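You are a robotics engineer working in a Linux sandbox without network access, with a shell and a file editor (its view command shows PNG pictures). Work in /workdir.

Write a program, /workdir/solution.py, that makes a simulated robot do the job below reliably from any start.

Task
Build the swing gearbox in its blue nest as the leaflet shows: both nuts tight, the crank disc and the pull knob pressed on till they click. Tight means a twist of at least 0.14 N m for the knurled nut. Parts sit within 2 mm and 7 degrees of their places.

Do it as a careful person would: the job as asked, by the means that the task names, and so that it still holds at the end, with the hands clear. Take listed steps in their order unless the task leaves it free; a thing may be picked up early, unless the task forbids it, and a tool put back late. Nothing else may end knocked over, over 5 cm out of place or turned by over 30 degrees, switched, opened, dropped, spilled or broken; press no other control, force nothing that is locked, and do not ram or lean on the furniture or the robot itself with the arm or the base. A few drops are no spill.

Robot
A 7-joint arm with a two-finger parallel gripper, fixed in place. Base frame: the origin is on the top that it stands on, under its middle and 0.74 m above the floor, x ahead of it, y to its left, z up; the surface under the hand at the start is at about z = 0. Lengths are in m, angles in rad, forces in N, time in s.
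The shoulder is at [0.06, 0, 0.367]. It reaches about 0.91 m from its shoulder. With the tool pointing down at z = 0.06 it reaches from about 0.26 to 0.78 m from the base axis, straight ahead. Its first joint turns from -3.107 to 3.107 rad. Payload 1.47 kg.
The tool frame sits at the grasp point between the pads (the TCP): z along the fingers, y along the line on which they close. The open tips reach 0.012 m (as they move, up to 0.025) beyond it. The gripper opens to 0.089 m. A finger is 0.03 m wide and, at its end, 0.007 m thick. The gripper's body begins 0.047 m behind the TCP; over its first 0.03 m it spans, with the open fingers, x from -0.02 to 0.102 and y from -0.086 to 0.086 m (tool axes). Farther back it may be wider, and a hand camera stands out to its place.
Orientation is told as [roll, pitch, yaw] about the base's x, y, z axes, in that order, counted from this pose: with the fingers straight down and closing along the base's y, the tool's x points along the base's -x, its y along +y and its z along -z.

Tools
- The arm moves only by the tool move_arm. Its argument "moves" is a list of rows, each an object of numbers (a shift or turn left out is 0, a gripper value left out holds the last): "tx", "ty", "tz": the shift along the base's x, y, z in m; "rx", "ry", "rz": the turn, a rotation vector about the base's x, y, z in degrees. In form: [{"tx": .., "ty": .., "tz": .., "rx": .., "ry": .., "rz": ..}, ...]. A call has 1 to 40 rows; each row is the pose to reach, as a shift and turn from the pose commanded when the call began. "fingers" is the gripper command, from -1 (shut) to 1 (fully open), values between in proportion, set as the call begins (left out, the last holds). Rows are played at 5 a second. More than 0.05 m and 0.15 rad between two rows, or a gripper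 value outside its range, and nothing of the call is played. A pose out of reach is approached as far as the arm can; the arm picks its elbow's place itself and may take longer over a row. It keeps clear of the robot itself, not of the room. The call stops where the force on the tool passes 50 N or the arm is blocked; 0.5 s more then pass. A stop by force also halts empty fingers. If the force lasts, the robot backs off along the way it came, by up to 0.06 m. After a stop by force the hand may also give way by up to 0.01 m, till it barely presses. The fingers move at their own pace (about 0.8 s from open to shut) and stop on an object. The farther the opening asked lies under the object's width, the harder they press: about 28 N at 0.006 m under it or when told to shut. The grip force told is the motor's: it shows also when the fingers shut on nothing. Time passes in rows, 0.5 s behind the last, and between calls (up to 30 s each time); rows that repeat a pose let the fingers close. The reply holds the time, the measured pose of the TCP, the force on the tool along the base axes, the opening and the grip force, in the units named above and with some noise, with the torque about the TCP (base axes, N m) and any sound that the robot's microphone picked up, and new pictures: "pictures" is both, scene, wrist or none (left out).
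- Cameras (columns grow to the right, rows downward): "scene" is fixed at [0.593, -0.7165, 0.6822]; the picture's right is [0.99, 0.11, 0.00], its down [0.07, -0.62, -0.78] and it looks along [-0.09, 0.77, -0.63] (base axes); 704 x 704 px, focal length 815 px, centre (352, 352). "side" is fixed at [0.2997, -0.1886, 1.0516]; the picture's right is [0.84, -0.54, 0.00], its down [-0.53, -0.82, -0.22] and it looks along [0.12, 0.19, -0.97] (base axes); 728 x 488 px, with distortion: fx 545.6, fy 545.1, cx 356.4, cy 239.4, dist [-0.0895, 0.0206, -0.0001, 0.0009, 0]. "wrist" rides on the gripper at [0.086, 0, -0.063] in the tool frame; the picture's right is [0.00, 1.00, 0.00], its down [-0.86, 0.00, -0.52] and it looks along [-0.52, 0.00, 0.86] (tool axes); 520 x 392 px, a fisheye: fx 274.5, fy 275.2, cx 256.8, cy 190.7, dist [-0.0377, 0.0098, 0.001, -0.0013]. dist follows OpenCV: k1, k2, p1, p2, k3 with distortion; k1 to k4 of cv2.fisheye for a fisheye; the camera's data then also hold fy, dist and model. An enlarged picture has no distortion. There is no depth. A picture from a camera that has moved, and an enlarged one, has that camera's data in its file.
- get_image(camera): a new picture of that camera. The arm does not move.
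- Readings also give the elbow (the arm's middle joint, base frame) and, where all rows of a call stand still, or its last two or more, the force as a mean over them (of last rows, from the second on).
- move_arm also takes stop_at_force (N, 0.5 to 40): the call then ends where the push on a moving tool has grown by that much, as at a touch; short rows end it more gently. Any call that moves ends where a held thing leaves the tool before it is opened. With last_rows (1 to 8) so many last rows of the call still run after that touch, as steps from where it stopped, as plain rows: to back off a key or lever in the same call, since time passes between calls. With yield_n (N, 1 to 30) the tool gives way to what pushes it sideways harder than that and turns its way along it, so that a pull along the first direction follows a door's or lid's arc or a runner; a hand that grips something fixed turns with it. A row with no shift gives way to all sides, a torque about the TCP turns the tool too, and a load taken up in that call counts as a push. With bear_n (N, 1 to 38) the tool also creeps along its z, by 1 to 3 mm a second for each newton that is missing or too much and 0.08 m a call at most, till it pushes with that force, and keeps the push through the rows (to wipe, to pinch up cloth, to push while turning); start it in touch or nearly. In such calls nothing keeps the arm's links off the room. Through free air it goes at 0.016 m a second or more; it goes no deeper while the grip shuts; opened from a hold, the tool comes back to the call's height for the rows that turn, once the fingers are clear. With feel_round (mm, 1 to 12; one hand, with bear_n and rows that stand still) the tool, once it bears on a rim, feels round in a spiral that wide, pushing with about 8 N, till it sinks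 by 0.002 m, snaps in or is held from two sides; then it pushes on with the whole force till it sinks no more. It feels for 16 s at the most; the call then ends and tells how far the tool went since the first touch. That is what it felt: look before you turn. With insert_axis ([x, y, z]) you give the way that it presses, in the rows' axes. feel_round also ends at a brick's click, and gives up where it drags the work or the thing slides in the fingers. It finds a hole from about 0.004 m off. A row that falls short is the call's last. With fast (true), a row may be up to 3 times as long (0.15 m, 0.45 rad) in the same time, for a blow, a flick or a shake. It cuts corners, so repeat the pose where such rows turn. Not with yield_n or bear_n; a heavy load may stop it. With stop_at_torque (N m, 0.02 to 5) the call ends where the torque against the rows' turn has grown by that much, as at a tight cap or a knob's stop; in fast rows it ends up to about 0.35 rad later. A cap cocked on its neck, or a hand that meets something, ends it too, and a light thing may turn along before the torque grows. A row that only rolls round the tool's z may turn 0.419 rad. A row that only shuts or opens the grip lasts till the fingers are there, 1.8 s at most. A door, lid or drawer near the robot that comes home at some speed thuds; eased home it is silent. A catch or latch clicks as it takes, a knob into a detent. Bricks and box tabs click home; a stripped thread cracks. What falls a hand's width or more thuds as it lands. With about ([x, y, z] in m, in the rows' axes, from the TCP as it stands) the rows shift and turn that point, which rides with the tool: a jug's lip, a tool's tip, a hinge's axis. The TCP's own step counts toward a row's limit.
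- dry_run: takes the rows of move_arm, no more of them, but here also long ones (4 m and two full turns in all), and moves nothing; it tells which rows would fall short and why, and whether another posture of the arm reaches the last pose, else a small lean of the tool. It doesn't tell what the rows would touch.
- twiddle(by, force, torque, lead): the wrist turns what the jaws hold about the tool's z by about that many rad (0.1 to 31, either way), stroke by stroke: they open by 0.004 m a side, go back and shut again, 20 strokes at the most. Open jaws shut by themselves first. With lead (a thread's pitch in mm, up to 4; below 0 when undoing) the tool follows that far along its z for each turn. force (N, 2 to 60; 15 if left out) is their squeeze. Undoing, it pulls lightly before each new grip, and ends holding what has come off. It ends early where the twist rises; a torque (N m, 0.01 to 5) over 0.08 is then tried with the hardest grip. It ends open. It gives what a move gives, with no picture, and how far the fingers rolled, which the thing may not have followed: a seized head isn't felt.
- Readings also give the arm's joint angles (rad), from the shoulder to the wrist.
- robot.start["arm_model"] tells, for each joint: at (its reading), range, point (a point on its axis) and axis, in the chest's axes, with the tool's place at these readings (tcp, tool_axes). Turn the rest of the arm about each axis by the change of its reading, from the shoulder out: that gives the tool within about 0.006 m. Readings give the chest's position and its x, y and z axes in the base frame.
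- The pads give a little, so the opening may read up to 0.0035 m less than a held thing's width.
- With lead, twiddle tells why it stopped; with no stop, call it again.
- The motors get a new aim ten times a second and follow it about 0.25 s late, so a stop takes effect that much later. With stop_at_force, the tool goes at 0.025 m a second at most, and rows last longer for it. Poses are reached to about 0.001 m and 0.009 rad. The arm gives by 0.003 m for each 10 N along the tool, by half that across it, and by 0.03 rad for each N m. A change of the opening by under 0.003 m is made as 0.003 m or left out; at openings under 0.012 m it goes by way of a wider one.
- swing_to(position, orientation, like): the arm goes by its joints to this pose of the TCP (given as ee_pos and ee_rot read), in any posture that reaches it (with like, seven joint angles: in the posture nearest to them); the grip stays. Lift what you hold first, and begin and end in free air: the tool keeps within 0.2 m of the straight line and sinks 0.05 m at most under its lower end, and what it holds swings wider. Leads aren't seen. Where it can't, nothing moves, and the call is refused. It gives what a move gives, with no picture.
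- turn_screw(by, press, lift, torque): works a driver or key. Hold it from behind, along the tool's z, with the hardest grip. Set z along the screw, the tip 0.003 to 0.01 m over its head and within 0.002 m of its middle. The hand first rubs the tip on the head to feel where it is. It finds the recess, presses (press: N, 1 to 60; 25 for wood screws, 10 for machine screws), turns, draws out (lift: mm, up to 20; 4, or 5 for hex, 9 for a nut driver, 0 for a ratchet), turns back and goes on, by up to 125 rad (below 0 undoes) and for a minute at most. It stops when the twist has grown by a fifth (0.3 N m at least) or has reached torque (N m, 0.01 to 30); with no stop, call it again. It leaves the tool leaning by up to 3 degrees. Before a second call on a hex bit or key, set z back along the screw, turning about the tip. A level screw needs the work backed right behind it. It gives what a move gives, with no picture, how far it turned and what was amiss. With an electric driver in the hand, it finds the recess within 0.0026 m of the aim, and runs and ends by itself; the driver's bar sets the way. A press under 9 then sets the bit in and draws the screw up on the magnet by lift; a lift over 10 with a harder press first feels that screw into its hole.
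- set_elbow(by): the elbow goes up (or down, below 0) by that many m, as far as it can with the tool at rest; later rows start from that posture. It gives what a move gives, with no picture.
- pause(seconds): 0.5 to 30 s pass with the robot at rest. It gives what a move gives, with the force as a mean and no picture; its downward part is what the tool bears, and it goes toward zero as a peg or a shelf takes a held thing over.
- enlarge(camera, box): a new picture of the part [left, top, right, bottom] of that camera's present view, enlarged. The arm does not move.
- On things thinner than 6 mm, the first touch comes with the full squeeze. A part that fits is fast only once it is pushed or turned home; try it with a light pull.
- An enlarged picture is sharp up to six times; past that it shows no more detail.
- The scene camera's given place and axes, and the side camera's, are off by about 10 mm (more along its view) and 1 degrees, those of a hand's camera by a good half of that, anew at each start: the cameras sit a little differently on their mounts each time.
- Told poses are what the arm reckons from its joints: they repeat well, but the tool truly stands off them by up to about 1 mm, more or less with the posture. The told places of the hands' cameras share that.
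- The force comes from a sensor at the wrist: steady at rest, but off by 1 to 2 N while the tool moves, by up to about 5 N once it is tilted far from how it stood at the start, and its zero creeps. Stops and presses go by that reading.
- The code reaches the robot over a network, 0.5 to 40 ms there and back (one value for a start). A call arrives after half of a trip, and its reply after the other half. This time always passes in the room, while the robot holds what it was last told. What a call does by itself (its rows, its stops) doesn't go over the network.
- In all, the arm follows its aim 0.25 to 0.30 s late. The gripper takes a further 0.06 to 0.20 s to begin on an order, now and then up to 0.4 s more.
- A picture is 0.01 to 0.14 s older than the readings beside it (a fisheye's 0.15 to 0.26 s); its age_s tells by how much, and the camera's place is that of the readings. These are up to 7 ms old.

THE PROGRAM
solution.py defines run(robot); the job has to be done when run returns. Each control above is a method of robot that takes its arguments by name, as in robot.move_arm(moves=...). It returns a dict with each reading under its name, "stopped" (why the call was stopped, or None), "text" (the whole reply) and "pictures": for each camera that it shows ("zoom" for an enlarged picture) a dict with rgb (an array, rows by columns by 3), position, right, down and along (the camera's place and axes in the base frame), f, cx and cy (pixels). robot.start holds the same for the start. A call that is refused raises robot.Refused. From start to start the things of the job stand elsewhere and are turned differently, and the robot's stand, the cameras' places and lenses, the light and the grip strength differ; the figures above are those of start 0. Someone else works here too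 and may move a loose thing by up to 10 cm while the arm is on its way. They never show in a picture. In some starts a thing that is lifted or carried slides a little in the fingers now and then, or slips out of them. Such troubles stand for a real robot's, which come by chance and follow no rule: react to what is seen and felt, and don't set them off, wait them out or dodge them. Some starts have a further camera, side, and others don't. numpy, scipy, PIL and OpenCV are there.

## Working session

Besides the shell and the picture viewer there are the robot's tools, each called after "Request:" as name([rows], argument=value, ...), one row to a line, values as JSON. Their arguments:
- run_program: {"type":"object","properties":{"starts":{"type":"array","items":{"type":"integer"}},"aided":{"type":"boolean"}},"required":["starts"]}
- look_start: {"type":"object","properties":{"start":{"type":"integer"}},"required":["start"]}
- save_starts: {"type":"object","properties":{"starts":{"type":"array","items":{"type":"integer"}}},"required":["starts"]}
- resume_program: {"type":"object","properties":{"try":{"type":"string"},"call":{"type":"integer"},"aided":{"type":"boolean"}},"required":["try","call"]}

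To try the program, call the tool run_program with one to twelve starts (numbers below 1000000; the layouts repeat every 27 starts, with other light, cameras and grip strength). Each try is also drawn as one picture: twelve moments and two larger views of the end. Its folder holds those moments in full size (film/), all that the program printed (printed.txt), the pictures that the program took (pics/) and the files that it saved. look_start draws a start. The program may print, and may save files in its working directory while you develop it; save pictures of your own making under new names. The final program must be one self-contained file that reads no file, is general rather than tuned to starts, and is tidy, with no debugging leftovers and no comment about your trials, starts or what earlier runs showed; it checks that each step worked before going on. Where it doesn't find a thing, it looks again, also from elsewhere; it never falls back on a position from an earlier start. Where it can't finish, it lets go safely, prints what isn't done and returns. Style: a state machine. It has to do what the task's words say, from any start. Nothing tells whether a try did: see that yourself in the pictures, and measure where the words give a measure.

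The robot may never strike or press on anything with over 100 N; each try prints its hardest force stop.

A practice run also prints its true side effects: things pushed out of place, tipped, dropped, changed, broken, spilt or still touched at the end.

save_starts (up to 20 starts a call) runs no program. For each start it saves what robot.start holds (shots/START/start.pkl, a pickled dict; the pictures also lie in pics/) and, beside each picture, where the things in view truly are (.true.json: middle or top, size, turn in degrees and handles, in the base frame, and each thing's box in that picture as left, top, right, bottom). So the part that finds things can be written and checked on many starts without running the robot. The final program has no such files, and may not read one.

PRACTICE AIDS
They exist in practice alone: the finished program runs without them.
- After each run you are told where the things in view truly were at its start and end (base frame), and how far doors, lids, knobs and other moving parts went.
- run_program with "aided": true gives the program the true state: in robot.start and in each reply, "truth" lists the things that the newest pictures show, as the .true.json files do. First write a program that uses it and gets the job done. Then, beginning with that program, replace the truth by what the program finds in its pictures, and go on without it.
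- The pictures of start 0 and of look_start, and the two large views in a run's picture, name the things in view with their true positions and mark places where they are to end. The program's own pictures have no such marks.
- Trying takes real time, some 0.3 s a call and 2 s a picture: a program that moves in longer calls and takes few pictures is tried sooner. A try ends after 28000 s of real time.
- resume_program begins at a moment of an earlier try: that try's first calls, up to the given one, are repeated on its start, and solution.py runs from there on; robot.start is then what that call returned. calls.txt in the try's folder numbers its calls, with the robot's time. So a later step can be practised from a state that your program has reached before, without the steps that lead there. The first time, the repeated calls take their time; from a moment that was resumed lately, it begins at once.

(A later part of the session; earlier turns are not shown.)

```bash
cd /workdir && cat src/a_geo.py src/b_models.py
```

```text
"""Builds the swing gearbox in its nest.

A state machine (class Job) surveys the bench, then takes each part through
find -> pick -> carry -> seat -> fasten -> check. Things are measured by fitting
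the edges of simple solid models to the hand camera's pictures.
Poses are 4 x 4 matrices in the base frame; shapes are written in mm.
"""
import copy
import itertools
from dataclasses import dataclass, field

import cv2
import numpy as np
from scipy.optimize import least_squares, linprog
from scipy.spatial.transform import Rotation

MM = 1e-3
DEG = np.pi / 180
X, Y, Z = np.eye(3)
DOWN = np.diag([-1.0, 1.0, -1.0, 1.0])
SHOULDER = np.array([0.06, 0.0, 0.367])
FULL_OPENING = 0.089


# ---------------------------------------------------------------- geometry

def wrap(angle):
    return (angle + np.pi) % (2 * np.pi) - np.pi


def unit(v):
    return v / np.maximum(np.linalg.norm(v, axis=-1, keepdims=True), 1e-12)


def pose(at=(0, 0, 0), turn=(0, 0, 0)):
    """The pose with this position and this rotation vector."""
    T = np.eye(4)
    T[:3, :3] = cv2.Rodrigues(np.array(turn, float))[0]
    T[:3, 3] = at
    return T


def frame(x, y, z, at):
    T = np.eye(4)
    T[:3] = np.column_stack([x, y, z, at])
    return T


def flat(x, y, z=0.0, yaw=0.0):
    return pose((x, y, z), (0, 0, yaw))


def along(axis, at):
    """A pose whose z is this axis, by the least turn from upright."""
    hinge = np.cross(Z, axis)
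    hinge = unit(hinge) if np.linalg.norm(hinge) > 1e-6 else X
    return pose(at, hinge * angle_between(Z, axis))


def inverse(T):
    return np.linalg.inv(T)


def apply(T, points):
    return np.asarray(points) @ T[:3, :3].T + T[:3, 3]


def shifted(T, by):
    return pose(by) @ T


def turned(T, turn, about=None):
    """T, turned by a rotation vector in the base's axes about a point (its own origin)."""
    about = T[:3, 3] if about is None else about
    return pose(about, turn) @ pose(-about) @ T


def turn_between(A, B):
    return Rotation.from_matrix(B[:3, :3] @ A[:3, :3].T).as_rotvec()


def angle_between(a, b):
    return np.arctan2(np.linalg.norm(np.cross(a, b)), np.dot(a, b))


def twist_between(A, B):
    return np.linalg.norm(turn_between(A, B))


def gap_between(A, B):
    return np.linalg.norm(A[:3, 3] - B[:3, 3])


def yaw_of(T):
    return np.arctan2(T[1, 0], T[0, 0])


def outward(point):
    """The level direction from the robot's column to a point."""
    return unit((point - SHOULDER) * [1, 1, 0])


def piece(z0, z1, r=0.0, top=None, size=None, at=(0, 0), hole=False, crisp=True):
    """An upright cylinder or cone (radius r to top), or a box (size) with corners of radius r.

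    Only the edges of crisp pieces are looked for in pictures.
    """
    core = (0, 0) if size is None else np.array(size) / 2 - r
    return np.r_[np.r_[at, core, r, r if top is None else top, z0, z1] * MM, hole, crisp]


class Shape:
    """A rigid thing: the union of its pieces, less those that are holes."""

    def __init__(self, *pieces):
        self.pieces = np.array(pieces)
        self.hole, self.crisp = self.pieces[:, 8:].T > 0
        rims = [[self.rim(p, p[4], p[6]), self.rim(p, p[5], p[7])] for p in self.pieces]
        self.hulls = [np.vstack([low[0], high[0]]) for (low, high), p in zip(rims, self.pieces) if not p[8]]
        self.rim_points, self.rim_tangents = map(np.vstack, zip(*itertools.chain(*itertools.compress(rims, self.crisp))))
        self.points = np.vstack(self.hulls)
        self.low, self.high = self.points.min(0), self.points.max(0)
        self.middle = (self.low + self.high) / 2
        self.radius = np.linalg.norm(self.points - self.middle, axis=1).max()

    @staticmethod
    def rim(p, r, z):
        """Points and tangents round a piece's outline."""
        step = max(1.2 * MM, (4 * (p[2] + p[3]) + 2 * np.pi * r) / 130)
        points, tangents = [], []
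        for k, sign in enumerate([(1, 1), (-1, 1), (-1, -1), (1, -1)]):
            corner = np.r_[p[:2] + p[2:4] * sign, z]
            count = max(3, round(np.pi / 2 * r / step)) if r > 0 else 0
            for a in (k + (np.arange(count) + 0.5) / max(count, 1)) * np.pi / 2:
                points.append(corner + r * np.array([np.cos(a), np.sin(a), 0]))
                tangents.append([-np.sin(a), np.cos(a), 0])
            a = (k + 1) * np.pi / 2
            normal, tangent = np.array([np.cos(a), np.sin(a), 0]), np.array([-np.sin(a), np.cos(a), 0])
            length = 2 * p[2 + k % 2]
            for s in np.linspace(0, length, int(np.ceil(length / step)) + 1)[:-1]:
                points.append(corner + r * normal + s * tangent)
                tangents.append(tangent)
        return np.array(points), np.array(tangents)

    def distance(self, points):
        """Signed distance from points, in the shape's axes, to its surface."""
        x, y, z = np.moveaxis(np.asarray(points, np.float32), -1, 0)
        solid, hollow = np.full(x.shape, 9.0, np.float32), -9.0
        for cx, cy, hx, hy, r0, r1, z0, z1, hole, _ in self.pieces.tolist():
            dx, dy = np.abs(x - cx) - hx, np.abs(y - cy) - hy
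            side = np.hypot(np.maximum(dx, 0), np.maximum(dy, 0)) + np.minimum(np.maximum(dx, dy), 0) - r0
            if r1 != r0:
                side -= (r1 - r0) * np.clip((z - z0) / (z1 - z0), 0, 1)
            if hole:
                hollow = np.maximum(hollow, -np.maximum(side, z0 - z))
                continue
            end = np.maximum(z0 - z, z - z1)
            outside = np.hypot(np.maximum(side, 0), np.maximum(end, 0))
            solid = np.minimum(solid, outside + np.minimum(np.maximum(side, end), 0))
        return np.maximum(solid, hollow)

    def edges(self, eye):
        """Points and tangents of the rims and of the upright outlines seen from an eye."""
        points, tangents = [self.rim_points], [self.rim_tangents]
        for p in self.pieces[self.crisp & ~self.hole]:
            s = np.linspace(0, 1, int(np.clip((p[7] - p[6]) / MM, 1, 14)) + 2)[1:-1, None]
            for sign in np.array([(1, 1), (-1, 1), (-1, -1), (1, -1)]):
                corner = p[:2] + p[2:4] * sign
                sight = eye[:2] - corner
                spread = np.arccos(min(1.0, p[4] / max(np.linalg.norm(sight), 1e-9)))
                for a in np.arctan2(sight[1], sight[0]) + np.array([-spread, spread])[:1 + (p[4] > 0)]:
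                    normal = np.array([np.cos(a), np.sin(a)])
                    if p[4] == 0 or np.all(normal * sign > 0):
                        low, high = np.r_[corner + p[4] * normal, p[6]], np.r_[corner + p[5] * normal, p[7]]
                        points.append(low + s * (high - low))
                        tangents.append(np.tile(unit(high - low), (len(s), 1)))
        return np.vstack(points), np.vstack(tangents)

    def hides(self, points, eye, slack):
        """Which points have the shape, grown by slack, between them and the eye."""
        way = eye - points
        length = np.linalg.norm(way, axis=1)
        way = way / length[:, None] + 1e-9
        a, b = (self.low - slack - points) / way, (self.high + slack - points) / way
        enter, leave = np.maximum(np.minimum(a, b).max(1), 0), np.minimum(np.maximum(a, b).min(1), length)
        hidden = leave > enter
        steps = np.r_[np.geomspace(0.004, 0.12, 9), np.linspace(0.16, 0.98, 17)]
        t = enter[hidden, None] + (leave - enter)[hidden, None] * steps
        hidden[hidden] = (self.distance(points[hidden, None] + t[..., None] * way[hidden, None]) < slack).any(1)
        return hidden


@dataclass
class Body:
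    """A shape at a pose."""
    shape: Shape
    pose: np.ndarray

    def distance(self, points):
        return self.shape.distance(apply(inverse(self.pose), points))

    @property
    def middle(self):
        return apply(self.pose, self.shape.middle)

    @property
    def points(self):
        return apply(self.pose, self.shape.points)


# ---------------------------------------------------------------- the things

# The plate's frame: origin on the bench under its middle, x along it away from the worm.
PINS = {'white': (-26, 0), 'idler': (0, 0), 'crank': (26, 0)}
STUDS = [(-9, -21.5), (47, 19)]
CRADLE_X, PLATE_TOP, PIN_TOP, STUD_TOP, COVER_TOP = -44.8, 14, 29.2, 47, 39

NEST = Shape(piece(0, 7.6, size=(171.4, 85.7)), piece(7.6, 15.95, size=(140.4, 82.5)),
             piece(8, 15.95, size=(118.5, 60.4), hole=True))
PLATE = Shape(piece(8, PLATE_TOP, 5.8, size=(115.6, 57.5)),
              *[p for at in PINS.values() for p in (piece(PLATE_TOP, PIN_TOP - 1, 2, at=at),
                                                    piece(PIN_TOP - 1, PIN_TOP, 2, top=1, at=at))],
              *[p for at in STUDS for p in (piece(PLATE_TOP, STUD_TOP - 1, 2.45, at=at),
                                            piece(STUD_TOP - 1, STUD_TOP, 2.45, top=1.45, at=at))],
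              *[piece(PLATE_TOP, 25.4, size=(12.8, 4), at=(CRADLE_X, y)) for y in (-14.8, 14.8)],
              *[piece(25.4, 32.4, size=(3, 4), at=(CRADLE_X + x, y)) for x in (-4.9, 4.9) for y in (-14.8, 14.8)])
RACKS = Shape(piece(0, 6, size=(180, 52), at=(-220, 50)), piece(0, 6, size=(48, 52), at=(-170, -60)),
              *[piece(6, 21, 2, at=(-220 + x, 50)) for x in (-57, 0, 57)],
              *[piece(6, 24, size=(12.8, 4), at=(-170, -60 + y)) for y in (-14.8, 14.8)])
WORKSPACE = Shape(piece(-80, 0, size=(124, 66)))
THREAD_PITCH = 0.8
TORQUE = 0.19                                   # N m, with a margin over the 0.14 that makes a nut tight
# The leaflet's frame: origin in the middle of its foot, y towards its back, where the bench ends.
LEAFLET = Body(Shape(piece(-2, 0, size=(420, 297), at=(0, 148.5))), pose(turn=X * 63.2 * DEG))
LEAFLET_BACK = Shape(piece(0, 4, size=(420, 193), at=(0, 96.5)), piece(0, 200, size=(300, 80), at=(0, 150)))
WALLS = Shape(piece(0, 1500, size=(200, 1600), at=(-700, 0)), piece(0, 1500, size=(1800, 200), at=(0, 500)))
ROBOT = [Body(Shape(piece(55, 100, size=(274, 344), at=(0, 50)), piece(0, 60, 100)), pose()),
         Body(Shape(piece(100, 112, 63, at=(60, 0)), piece(100, 430, 50, at=(60, 0))), pose()),
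         Body(Shape(piece(100, 1200, 30, at=(-105, 168))), pose())]



def mouth(r):
    """The rim of the bore in a part's underside."""
    return piece(0.2, 0.3, r)


WORM = Shape(piece(-20.4, -11, 2.4), piece(11, 20.4, 2.4), piece(-12.2, 12.2, 4.2, crisp=False))
CRANK = Shape(piece(0.2, 4.7, 18.9), piece(4.7, 17.8, 5.95), piece(17.8, 25.4, 4.5), piece(25.4, 33.2, 3),
              piece(33.2, 34, 3, top=2.3), mouth(2.3))
IDLER = Shape(piece(0.2, 7, 6.6), piece(7, 9.9, 17.95), piece(9.9, 19, 5.85), piece(15, 19, 2.1, hole=True),
              mouth(2.3))
WHITE = Shape(piece(0.2, 11.5, 8.25), piece(11.5, 18, 14.05), piece(18, 25.5, 4.5), piece(25.5, 35.3, 3),
              piece(35.3, 36.1, 3, top=2.3), mouth(2.3))
COVER = Shape(piece(0, 25, 6.2, size=(116, 58)), piece(25, 26.4, size=(12, 24), at=(-47, 0)),
              *[piece(22.5, 25, 4.9, at=PINS[name], hole=True) for name in ('white', 'crank')],
              *[piece(22.5, 25, 2.8, at=at, hole=True) for at in STUDS])
LABEL = Body(Shape(COVER.pieces[1]), pose(PLATE_TOP * MM * Z))       # the cover's red label, in the plate's frame
NUT = Shape(piece(0.1, 3.3, 5.5), piece(3.3, 12, 8.35), piece(0, 12, 2.8, hole=True))
KNOB = Shape(piece(0.2, 8.8, 6), piece(8.8, 11, 7.5, top=9.5, crisp=False), piece(11, 18, 9.5),
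             piece(18, 20, 9.5, top=7.5), mouth(3.3))
DISC = Shape(piece(0.2, 9.5, 12.5), piece(9.5, 11, 12.5, top=11), piece(11, 18, 2, at=(8, 0)), mouth(3.3))


def fingertip(opening):
    """How far the fingertips reach beyond the tool's origin."""
    return np.sqrt(0.055 ** 2 - (opening / 2 - 0.009) ** 2) - 0.0299


def fingers_shape(opening):
    """The ends of the fingers, exactly enough to measure by, in the tool's frame."""
    half, tip = opening / 2 / MM, fingertip(opening) / MM - 1.2
    return Shape(*[piece(tip - length, tip, size=(29.1, thick), at=(0, side * (half + out)))
                   for side in (-1, 1) for length, thick, out in [(15, 4.8, 5.2), (40, 2.8, 1.4)]])


def hand_shape(opening):
    """The parts of the hand that can hide things from its camera, in the tool's frame."""
    half, tip = opening / 2 / MM, fingertip(opening) / MM
    pieces = [piece(-110, -47, size=(42, 104))]
    for side in (-1, 1):
        pieces += [piece(tip - 17, tip - 1, size=(32, 7), at=(0, side * (half + 3.5))),
                   piece(tip - 50, tip - 17, size=(32, 13), at=(0, side * (half + 6.5))),
                   piece(tip - 66, tip - 48, size=(38, 26), at=(0, side * (half + 15))),
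                   piece(tip - 95, tip - 64, size=(38, 42), at=(0, side * (half + 22)))]
    return Shape(*pieces)


def hand_balls(opening):
    """Balls (x, y, z, radius) that cover the hand, in the tool's frame."""
    half, tip = opening / 2 / MM, fingertip(opening) / MM
    balls = [(x, side * (half + out), tip, 0) for x in (-14.5, 14.5) for side in (-1, 1) for out in (0, 7)]
    for back, out, radius, xs in [(3.5, 3.5, 3.5, (-12, -8, -4, 0, 4, 8, 12)), (10, 3.5, 3.5, (-12.5, -6, 0, 6, 12.5)),
                                  (22, 6, 6, (-11, -4, 4, 11)), (34, 6, 6, (-11, 0, 11)), (46, 7, 7, (-10, 10)),
                                  (58, 15, 13, (-7, 7)), (74, 28, 14, (-6, 6))]:
        balls += [(x, side * (half + out), tip - back, radius) for x in xs for side in (-1, 1)]
    balls += [(0, y, -69, 23) for y in (-28, 0, 28)] + [(0, y, -100, 37) for y in (-20, 20)]
    balls += [(0, 0, -140, 48), (0, 0, -175, 57), (0, 0, -215, 50), (87, 0, -66, 23), (60, 0, -95, 14),
              (-47, 0, -93, 26), (-47, 0, -122, 26)]
    return np.array(balls) * MM


def room(tools, opening, bodies, floor=-1.0, load=None):
    """The least gap between the hand with its load, at each pose, and these bodies or a level floor."""
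    tools, balls = np.asarray(tools), hand_balls(opening)
    if load is not None:
        points = load.points[::max(1, len(load.points) // 50)]
        balls = np.vstack([balls, np.c_[points, np.zeros(len(points))]])
    centres = balls[:, :3] @ tools[:, :3, :3].transpose(0, 2, 1) + tools[:, None, :3, 3]
    gaps = centres[..., 2] - floor
    for body in bodies:
        gaps = np.minimum(gaps, body.distance(centres))
    return (gaps - balls[:, 3]).min(1)


@dataclass
class Grip:
    """A way to hold a part. The point pinched and the tool's pose are in the part's frame."""
    width: float
    middle: np.ndarray
    tool: np.ndarray
    pitch: float
    cost: float


PITCHES = (0, 3, 8, 14, 22, 32, 45, 60, 75, 90, 105, 120, 135)


def grips(shape, width, height, length, reach, cost=0.0, turn=(0, 0, 0), pitches=PITCHES):
    """The grips that pinch a part along an upright line of this length, with the tips about reach past its middle."""
    middle, tip = pose(height * MM * Z, turn), fingertip(width * MM)
    line = apply(middle, np.outer(np.linspace(-0.5, 0.5, 21) * length * MM, Z))
    wider = [Body(Shape(p), pose()) for p in shape.pieces if p[4] > (width / 2 + 0.5) * MM]
    found = []
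    for pitch, slide, share in itertools.product({s * p for p in pitches for s in (1, -1)}, (0, -6, 6, -11, 11),
                                                 (1, 0.55, 0.1)):
        tool = middle @ pose(turn=Y * pitch * DEG) @ DOWN @ pose((slide * MM, 0, share * reach * MM - tip))
        x, _, z = apply(inverse(tool), line).T
        covered = np.mean((np.abs(x) < 14 * MM) & (z < tip - 0.5 * MM))
        if covered > max(0.4, 3.2 / length) and room([tool], width * MM, wider)[0] > MM:
            found.append(Grip(width * MM, middle[:3, 3], tool, abs(pitch) * DEG,
                              cost + 4 * (1 - covered) + 0.5 * (1 - share) + 0.05 * abs(slide) + 0.03 * abs(pitch)))
    return found


SPINS = np.array([flat(0, 0, 0, a * DEG) for a in range(0, 360, 10)])


@dataclass
class Kind:
    """A kind of part. From above it shows its colour at the height face, over this outline (a diameter, or sides)."""
    name: str
    shape: Shape
    colour: str
    face: float
    outline: tuple
    grips: list
    falls: tuple = ()                           # the tilts at which it can lie when it has fallen over
    symmetry: np.ndarray = field(default_factory=SPINS.copy)        # the turns that leave it the same to grip
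    mark: tuple = ()                            # points that are redder (1) or less red (-1) than the rest
    rest: tuple = (0, 0, 0)                     # how it is turned when it lies as it should
    shiny: bool = False                         # whether highlights would pass for its edges

    def lying(self, place, tilt=0.0):
        """The part at rest on a level surface, with its middle over a place."""
        body = Body(self.shape, pose(turn=Y * tilt * DEG) @ pose(turn=self.rest))
        return Body(self.shape, place @ shifted(body.pose, -np.r_[body.middle[:2], body.points[:, 2].min()]))

    def tilt(self, T):
        """How far a pose is tilted from the way the part should lie."""
        return abs(angle_between(T[:3, 2], Z) - np.linalg.norm(self.rest))

    def misturn(self, a, b=0):
        """The demerit of seating the part in the symmetric turn a when its mark asks for the turn b."""
        angle = abs(wrap((a - b) * 2 * np.pi / len(self.symmetry))) if self.mark else 0.0
        return 0.15 * angle / DEG if angle < 25 * DEG else np.inf


WORM_KIND = Kind('steel worm', WORM, 'grey', 4, (42, 8),
                 grips(WORM, 42, 0, 5, 3, turn=X * 90 * DEG, pitches=(0,))
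                 + grips(WORM, 8.4, 0, 12, 3, pitches=(90, 80, 70, 60)),
                 symmetry=np.vstack([SPINS, SPINS @ pose(turn=X * np.pi)]), rest=Y * 90 * DEG, shiny=True)
CRANK_KIND = Kind('black crank gear', CRANK, 'black', 4, (38,),
                  grips(CRANK, 11.9, 11.4, 12, 4.9) + grips(CRANK, 38.6, 2.7, 4.6, 1.5, cost=3), (90, 119))
IDLER_KIND = Kind('yellow idler gear', IDLER, 'yellow', 9, (36,),
                  grips(IDLER, 12, 14.7, 8, 3.4) + grips(IDLER, 36.7, 8.2, 3.5, 4, cost=3), (32, 90, 143, 180))
WHITE_KIND = Kind('white gear', WHITE, 'white', 16, (28,),
                  grips(WHITE, 9, 22, 7, 2.4) + grips(WHITE, 28.7, 14.7, 6.5, 4, cost=3), (62, 90, 122))
COVER_KIND = Kind('cover', COVER, 'grey', 14, (122, 66), grips(COVER, 58, 17, 16, 8),
                  symmetry=SPINS[::18], mark=(1, [(-47, y, 26.4) for y in (-8, 0, 8)]))
NUT_KIND = Kind('knurled nut', NUT, 'yellow', 8, (17,), grips(NUT, 16.7, 8, 8, 3.5, pitches=(1.5, *PITCHES)),
                (90, 180))
KNOB_KIND = Kind('pull knob', KNOB, 'blue', 15, (20,), grips(KNOB, 19, 14.5, 7, 4.5), (70, 90, 180))
DISC_KIND = Kind('crank disc', DISC, 'red', 7, (25,), grips(DISC, 25, 5.5, 8, 3.3), (90, -157),
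                 mark=(-1, [(8, y, z) for y in (-1, 0, 1) for z in (12, 14.5, 17)]))


@dataclass
class Step:
    """One step of the leaflet. Heights are in mm above the part's seat."""
    kind: Kind
    seat: np.ndarray                            # its pose in the plate's frame
    entry: float                                # where it first meets what it goes on
    landing: float = 0.0                        # where it comes to rest before it is fastened
    fastening: str = ''
    slack: float = 3.0                          # how far above its landing it may stop and yet be in
    centring: bool = False                      # whether it must draw the plate to the nest's middle to clear the rim


def seat_at(place, height, turn=(0, 0, 0)):
    return pose(np.r_[place, height] * MM, turn)


STEPS = [Step(WORM_KIND, seat_at((CRADLE_X, 0), 28.2, X * 90 * DEG), 8.5),
         Step(CRANK_KIND, seat_at(PINS['crank'], PLATE_TOP), 15.5, slack=11),
         Step(IDLER_KIND, seat_at(PINS['idler'], PLATE_TOP), 15.5, slack=11),
         Step(WHITE_KIND, seat_at(PINS['white'], PLATE_TOP), 15.5, slack=11),
         Step(COVER_KIND, seat_at((0, 0), PLATE_TOP), 14, slack=1.7, centring=True),
         *[Step(NUT_KIND, seat_at(stud, COVER_TOP), 8, 4.7, 'screw', slack=1.7) for stud in STUDS],
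         Step(KNOB_KIND, seat_at(PINS['white'], 42), 8.5, 1, 'press'),
         Step(DISC_KIND, seat_at(PINS['crank'], 40.2), 8.3, 1, 'press')]
```

```bash
cd /workdir && cat src/d_arm.py src/e_eyes.py
```

```text
# ---------------------------------------------------------------- the arm

class Chain:
    """The arm's kinematics, for many postures at once."""

    FLIP = 2.65                                 # the fifth joint with the wrist flipped, for near work

    def __init__(self, start):
        model, chest = start['arm_model'], np.array(start['chest position'])
        self.zero = np.array(model['at'])
        self.points = np.array(model['point']) + chest
        self.axes = unit(np.array(model['axis']))
        self.tool = frame(*model['tool_axes'], model['tcp'] + chest)
        self.low, self.high = np.array(model['range']).T
        self.low[3] = 0.33                      # the elbow stays on this side of straight
        self.twists = np.zeros((7, 4, 4))
        for twist, point, axis in zip(self.twists, self.points, self.axes):
            twist[:3, :3] = np.cross(np.eye(3), axis)
            twist[:3, 3] = np.cross(point, axis)

    def forward(self, q):
        """The tool's poses, and a point and the direction of each joint's axis."""
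        T = np.tile(np.eye(4), (len(q), 1, 1))
        points, axes = [], []
        for i, twist in enumerate(self.twists):
            points.append(T[:, :3, :3] @ self.points[i] + T[:, :3, 3])
            axes.append(T[:, :3, :3] @ self.axes[i])
            a = (q[:, i] - self.zero[i])[:, None, None]
            T = T @ (np.eye(4) + np.sin(a) * twist + (1 - np.cos(a)) * twist @ twist)
        return T @ self.tool, np.stack(points, 1), np.stack(axes, 1)

    def postures(self, tools):
        """The ways to reach tool poses, with the wrist plain or flipped: the pose's index, joints, strain."""
        tools = np.asarray(tools)
        bearing = np.arctan2(tools[:, 1, 3], tools[:, 0, 3] - SHOULDER[0])
        upright = Rotation.from_rotvec(np.cross(-tools[:, :3, 2], Z)).apply(tools[:, :3, 0])
        roll = bearing - np.arctan2(upright[:, 1], upright[:, 0])
        seeds = []
        for flip, bend in [(0, 0.8), (self.FLIP, -0.5), (-self.FLIP, -0.5)]:
            seeds.append(np.tile([0, 0.3, 0, 2.1, flip, bend, 0], (len(tools), 1)))
            seeds[-1][:, 0], seeds[-1][:, 6] = bearing, wrap(roll - flip)
        index = np.tile(np.arange(len(tools)), 3)
        q, strain = self.solve(tools[index], np.vstack(seeds))
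        found = np.isfinite(strain)
        return index[found], q[found], strain[found]

    def solve(self, tools, seeds):
        """Joint angles for tool poses, near the seeds, and their strain (infinite if out of reach)."""
        tools = np.asarray(tools)
        q = seeds + np.zeros((len(tools), 7))
        margin = np.array([0.2, 0.2, 0.2, 0.2, 0.2, 0.2, 0.25])
        weight = np.array([0, 0, 0.4, 0, 0.2, 0, 0])
        flipped = np.abs(q[:, 4]) > np.pi / 2
        easy = np.outer(flipped * np.sign(q[:, 4]) * self.FLIP, np.arange(7) == 4)
        for _ in range(30):
            T, points, axes = self.forward(q)
            miss = np.hstack([400 * (tools[:, :3, 3] - T[:, :3, 3]),
                              50 * np.cross(T[:, :3, :3], tools[:, :3, :3], axis=1).sum(2)])
            J = np.concatenate([400 * np.cross(axes, T[:, None, :3, 3] - points), 100 * axes], 2)
            excess = q - np.clip(q, self.low + margin, self.high - margin)
            stiffness = weight + 0.05 + 150 * (excess != 0)
            step = np.linalg.solve(J @ J.transpose(0, 2, 1) + stiffness[:, None] * np.eye(7),
                                   J @ miss[..., None] - (weight * (q - easy) + 150 * excess)[..., None])[..., 0]
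            q = q + step * np.minimum(1, 0.25 / (np.abs(step).max(1, keepdims=True) + 1e-9))
            if np.abs(step).max() < 2e-3:
                break
        strain = (3 * weight * (q - easy) ** 2 + 150 * excess ** 2).sum(1) + 0.3 * flipped
        strain += 3 * np.maximum(0.9 - q[:, 3], 0) ** 2 + 10 * np.maximum(q[:, 3] - 2.8, 0) ** 2
        reached = (np.linalg.norm(miss, axis=1) < 0.5) & (np.abs(q[:, 2]) < 0.9)
        reached &= np.all((q > self.low + 0.08) & (q < self.high - 0.08), 1)
        return q, np.where(reached, strain, np.inf)

    def link_balls(self, q):
        """Centres and radii of balls that cover the forearm and the wrist."""
        points = self.forward(q)[1]
        forearm = [points[:, 3] + s * (points[:, 4] - points[:, 3]) for s in np.linspace(0, 0.8, 5)]
        return np.stack(forearm + [points[:, 4], points[:, 6]], 1), np.array([0.06] * 5 + [0.07, 0.055])


def effort(start, end):
    """How much of a way it is from one posture to another; a flip of the wrist counts extra."""
    return 0.45 * np.abs(end - start).max(-1) + 3 * (np.abs(end[..., 4] - start[..., 4]) > 1.5)


class Trouble(Exception):
    """A step that did not work; the state machine decides what follows."""


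class Arm:
    """Moves the hand, clear of what is known to stand about."""

    CLUTTER = 0.040                             # no loose part stands higher
    MARGIN = 0.015
    UNKNOWN = 0.285                             # nor does the leaflet
    STRIDE = np.array([1.5, 1.2, 0.8, 1.5, 0.55, 1.2, 5.0])     # how far each joint turns in one swing

    def __init__(self, robot):
        self.robot = robot
        self.chain = Chain(robot.start)
        self.floor = self.UNKNOWN               # the height that the hand stays over in free air
        self.furniture = []                     # bodies that the whole arm keeps clear of
        self.work = []                          # bodies that the hand only passes over
        self.load = None                        # the held body, in the tool's frame
        self.pinched = None                     # the width of what the fingers squeeze
        self.clicked = False                    # whether a click has been heard since this was last cleared
        self.read(robot.start)

    def read(self, reply, aimed=None):
        """Takes in a reply. The pose aimed at, which the next rows count from, holds if the tool is about there."""
        self.tool = pose(reply['ee_pos'], Rotation.from_euler('xyz', reply['ee_rot']).as_rotvec()) @ DOWN
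        there = aimed is not None and gap_between(aimed, self.tool) < 1.8 * MM and twist_between(aimed, self.tool) < DEG
        self.aimed = aimed if there else self.tool
        self.q = np.array(reply['joint angles'])
        self.opening = reply['opening']
        self.clicked |= any(sound in str(reply.get('heard')) for sound in ('snap', 'click'))
        self.still = False
        return reply

    def rest(self):
        """Lets the arm come to rest, as a picture is older than the readings beside it."""
        if not self.still:
            self.read(self.robot.pause(seconds=0.5), self.aimed)
            self.still = True

    def play(self, tools, **options):
        """Plays rows through these poses."""
        rows = [dict(zip(('tx', 'ty', 'tz', 'rx', 'ry', 'rz'),
                         np.r_[T[:3, 3] - self.aimed[:3, 3], turn_between(self.aimed, T) / DEG].tolist()))
                for T in tools]
        if 'opening' in options:
            options['fingers'] = float(np.clip(2 * options.pop('opening') / FULL_OPENING - 1, -1, 1))
        return self.read(self.robot.move_arm(moves=rows, **options), None if 'bear_n' in options else tools[-1])

    def line(self, goal, step=0.03, **options):
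        """Goes straight to a pose. Tells why it was stopped, if it was."""
        start = self.aimed
        turn, shift = turn_between(start, goal), goal[:3, 3] - start[:3, 3]
        count = int(np.clip(np.ceil(max(np.linalg.norm(shift) / step, np.linalg.norm(turn) / 0.14)), 1, 40))
        stopped = self.play([shifted(turned(start, s * turn), s * shift) for s in np.arange(1, count + 1) / count],
                            **options)['stopped']
        if stopped and 'on the row' in stopped:
            share = (self.tool[:3, 3] - start[:3, 3]) @ shift / max(shift @ shift, 1e-9)
            self.aimed = shifted(turned(start, np.clip(share, 0, 1) * turn), share * shift)
        return stopped

    def stay(self, rows, **options):
        return self.play([self.aimed] * rows, **options)

    def open_to(self, opening):
        self.pinched = None
        if abs(opening - self.opening) > 2 * MM:
            self.stay(1, opening=opening)

    def pinch(self, width):
        """Squeezes something of this width. Tells whether it is there."""
        self.pinched = width
        self.stay(1, opening=width - 8 * MM)
        return -4 * MM < self.opening - width < 2 * MM

    def release(self):
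        self.load = None
        if self.pinched:
            self.open_to(self.opening + 8 * MM)

    def feel_to(self, goal, near, step=0.005, forces=(3.5, 3.5)):
        """Goes straight for a pose till it meets something; after a stop farther off than near it tries again."""
        for force in forces:
            stopped = self.line(goal, step, stop_at_force=force)
            if not stopped or gap_between(self.tool, goal) < near or self.dropped():
                break
        return stopped

    def dropped(self):
        return self.load is not None and self.opening < self.pinched - 5 * MM

    def rise(self, direction=Z):
        """Draws the hand back into free air. A held thing that resists is let go."""
        for _ in range(3):
            goal = self.cleared([self.aimed], direction, self.opening, self.load)[0]
            if gap_between(self.aimed, goal) < 1.5 * MM:
                break
            stopped = self.line(goal, 0.012, **({} if self.load is None else {'stop_at_force': 12}))
            if stopped and self.load is not None and not self.dropped():
                self.release()
                raise Trouble('the part would not come up')

    def cleared(self, tools, backs, opening, load):
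        """These poses, each drawn back along its direction till the hand and its load are in free air."""
        tools = np.array(tools)
        for _ in range(40):
            lack = 5 * MM - room(tools, opening, self.work, self.floor, load)
            if lack.max() < 0.5 * MM:
                break
            tools[:, :3, 3] += backs * np.maximum(lack, 0)[:, None]
        return tools

    def arm_room(self, q):
        centres, radii = self.chain.link_balls(q)
        gaps = centres[..., 2] - self.floor
        for body in self.furniture + ROBOT[::2]:
            gaps = np.minimum(gaps, body.distance(centres))
        return (gaps - radii).min(1)

    def free_room(self, q, opening):
        """The gap in free air at each posture; over the bench a small one counts as enough."""
        tools = self.chain.forward(q)[0]
        low = room(tools, opening, self.work, self.floor, self.load) + self.MARGIN - 3 * MM
        beside = room(tools, opening, self.furniture + ROBOT, load=self.load)
        return np.minimum.reduce([low, beside, self.arm_room(q)])

    def route(self, start, end):
        """Postures to swing through from start to end, or None."""
        needed = min(self.MARGIN, *self.free_room(np.array([start, end]), self.opening) - 2 * MM)
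        for vias in self.detours(start, end):
            stops = np.array([start, *vias, end])
            legs = np.linspace(stops[:-1], stops[1:], 48, axis=1)
            tips = [self.chain.forward(leg)[0][:, :3, 3] for leg in legs]
            direct = all(np.linalg.norm(p - np.linspace(p[0], p[-1], len(p)), axis=1).max() < 0.16
                         and p[:, 2].min() > min(p[0, 2], p[-1, 2]) - 0.035 for p in tips)
            if direct and self.free_room(np.vstack(legs), self.opening).min() >= needed:
                return stops[1:]
        return None

    def detours(self, start, end):
        """Ever wider ways between two postures, as lists of postures on the way."""
        yield []
        for rise, shares in [(0.015, [0.5]), (0.04, [0.5]), (0.03, [0.3, 0.7]), (0.09, [0.5]), (0.05, [0, 0.5, 1]),
                             (0.12, [0.1, 0.5, 0.9]), (0.2, [0, 0.5, 1]), (0.3, [0, 0.5, 1])]:
            share = np.array(shares)[:, None]
            seeds = start + share * (end - start)
            tools = self.chain.forward(seeds)[0]
            ends = self.chain.forward(np.array([start, end]))[0][:, 2, 3]
            tools[:, 2, 3] = ends[0] + share[:, 0] * (ends[1] - ends[0]) + rise
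            for out in (0, 0.06, -0.06, -0.15):
                vias, strain = self.chain.solve([shifted(T, out * outward(T[:3, 3])) for T in tools], seeds)
                if np.isfinite(strain).all():
                    yield vias

    def travel(self, goal, q):
        """Goes through free air to a pose, in the posture q. Tells whether there was a way."""
        near = np.abs(q - self.q).max() < 0.35 and gap_between(self.tool, goal) < 0.02
        stops = np.array([q]) if near else self.route(self.q, q)
        if stops is None:
            return False
        stops = np.vstack([np.linspace(a, b, 2 + int(np.max(np.abs(b - a) / self.STRIDE)))[1:]
                           for a, b in zip([self.q, *stops], stops)])
        for tool, like in zip([*self.chain.forward(stops)[0][:-1], goal], stops):
            orientation = Rotation.from_matrix((tool @ DOWN)[:3, :3]).as_euler('xyz')
            try:
                reply = self.robot.swing_to(position=tool[:3, 3].tolist(), orientation=orientation.tolist(),
                                            like=like.tolist())
            except self.robot.Refused:
                return False
            if self.read(reply, tool)['stopped']:
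                raise Trouble('stopped on the way: ' + reply['stopped'])
        return gap_between(self.tool, goal) < 5 * MM

    def take(self, ways):
        """Travels to the start of the best of these ways that it can get to; gives that way, or None."""
        for way in sorted(ways, key=lambda way: way.cost + 0.3 * effort(self.q, way.q))[:6]:
            if self.travel(way.before, way.q):
                return way
        return None

    def reach_best(self, tools, costs):
        """Travels to the cheapest of these poses that is free and in reach. Tells whether there was a way."""
        tools = np.asarray(tools)
        index, q, strain = self.chain.postures(tools)
        costs = np.asarray(costs)[index] + strain + effort(self.q, q)
        costs[self.free_room(q, self.opening) < 0.8 * self.MARGIN] = np.inf
        return any(np.isfinite(costs[i]) and self.travel(tools[index[i]], q[i]) for i in np.argsort(costs)[:8])


# ---------------------------------------------------------------- the cameras

class Eyes:
    """Takes pictures, and brings the hand's camera to where it sees a point."""

    def __init__(self, robot, arm):
        self.robot, self.arm = robot, arm
        self.first = {name: View(picture) for name, picture in robot.start['pictures'].items()}
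        self.lens = self.first['wrist']
        self.mount = inverse(arm.tool) @ self.lens.told     # the hand's camera in the tool's frame, as told
        self.trim = pose()                                  # and how it really sits against that
        self.on_hand(self.lens)
        self.trim_by_fingers([self.lens])

    def on_hand(self, view):
        view.eye = view.told @ self.trim
        view.tool, view.opening = view.told @ inverse(self.mount), self.arm.opening
        view.hand = [Body(hand_shape(view.opening), view.tool)]
        return view

    def picture(self, camera='wrist'):
        if camera != 'wrist':
            return View(self.robot.get_image(camera=camera)['pictures'][camera], self.first[camera].mat)
        self.arm.rest()
        return self.on_hand(View(self.robot.get_image(camera=camera)['pictures'][camera], self.lens.mat))

    def close_up(self, point, radius):
        """An enlarged picture, by the hand's camera, of a ball round a point."""
        self.arm.rest()
        seen = apply(inverse(self.arm.tool @ self.mount @ self.trim), point)
        half = np.clip(self.lens.focal[0] * np.arctan(radius / np.linalg.norm(seen)), 44, self.lens.size[1] / 2 - 2)
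        middle = np.clip(self.lens.pixels(seen), half, self.lens.size - half)
        reply = self.robot.enlarge(camera='wrist', box=np.r_[middle - half, middle + half].tolist())
        return self.on_hand(View(reply['pictures']['zoom'], self.lens.mat))

    def try_to_see(self, point, distance, angles, facing=None):
        """Brings the camera to that distance from a point, which it sees at one of these angles to the tool.

        The camera looks along facing as nearly as it can. Tells whether there was a way.
        """
        tools, eyes, costs = [], [], []
        for yaw, angle, lean in itertools.product(np.arange(0, 360, 20), angles, (-30, -15, 0, 15, 30, 45)):
            tool = pose(turn=np.cross(outward(point), Z) * lean * DEG) @ flat(0, 0, 0, yaw * DEG) @ DOWN
            sight = tool[:3, :3] @ [-np.sin(angle * DEG), 0, np.cos(angle * DEG)]
            eyes.append(point - distance * sight)
            tools.append(shifted(tool, eyes[-1] - apply(tool, self.mount[:3, 3])))
            costs.append(0.03 * abs(lean) + 10 * max(0, 0.75 + sight[2])
                         + (0 if facing is None else 8 * (1 + unit(tool[:3, 0] * [1, 1, 0]) @ facing)))
        lines = np.linspace(eyes, np.tile(point, (len(eyes), 1)), 40)[:-5]
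        for body in self.arm.furniture + ROBOT:
            costs = np.where(body.distance(lines).min(0) < 12 * MM, np.inf, costs)
        return self.arm.reach_best(tools, costs)

    def go_and_see(self, *where):
        if not self.try_to_see(*where):
            raise Trouble('there is no way to a good view')

    def retrim(self, trim, views):
        self.trim = trim
        for view in views:
            view.eye = view.told @ trim

    def trim_by_fingers(self, views):
        """Finds roughly how the camera sits, from where it sees the fingers."""
        sights = [(copy.copy(view), Body(fingers_shape(view.opening), view.tool)) for view in views]
        for view, _ in sights:
            view.hand = []
        x, _ = fit(lambda x: [(view, view.told @ pose(x[:3], x[3:]), fingers) for view, fingers in sights],
                   np.r_[5 * MM, 5 * MM, 10 * MM, [0.5 * DEG] * 3])
        self.retrim(pose(x[:3], x[3:]), views)

    def trim_by_nest(self, views, nests):
        """Refines how the camera sits so that the nest, as each view has it, is in one place; gives that place."""
        tips = apply(inverse(self.mount), fingers_shape(FULL_OPENING).points[::25])
        corners, level = NEST.points[::40], flat(*nests[-1][:2, 3], 0, yaw_of(nests[-1]))
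        spread = np.r_[[3 * MM] * 3, [0.6 * DEG] * 3, 0.01, 0.01, MM, 0.05, [0.5 * MM] * 3 * len(views)]

        def moved(x):
            return self.trim @ pose(x[:3], x[3:6]), level @ flat(*x[6:10])

        def misfit(u):
            trim, nest = moved(u * spread)
            errors = [self.lens.pixels(apply(inverse(trim), tips)) - self.lens.pixels(apply(inverse(self.trim), tips))]
            for view, seen, drift in zip(views, nests, (u * spread)[10:].reshape(-1, 3)):
                eye = shifted(view.told @ trim, drift)
                errors.append(view.pixels(apply(inverse(eye) @ nest, corners)) - view.project(apply(seen, corners)))
            return np.r_[u, np.vstack(errors).ravel()]

        trim, nest = moved(least_squares(misfit, 0 * spread).x * spread)
        self.retrim(trim, views)
        return nest
```

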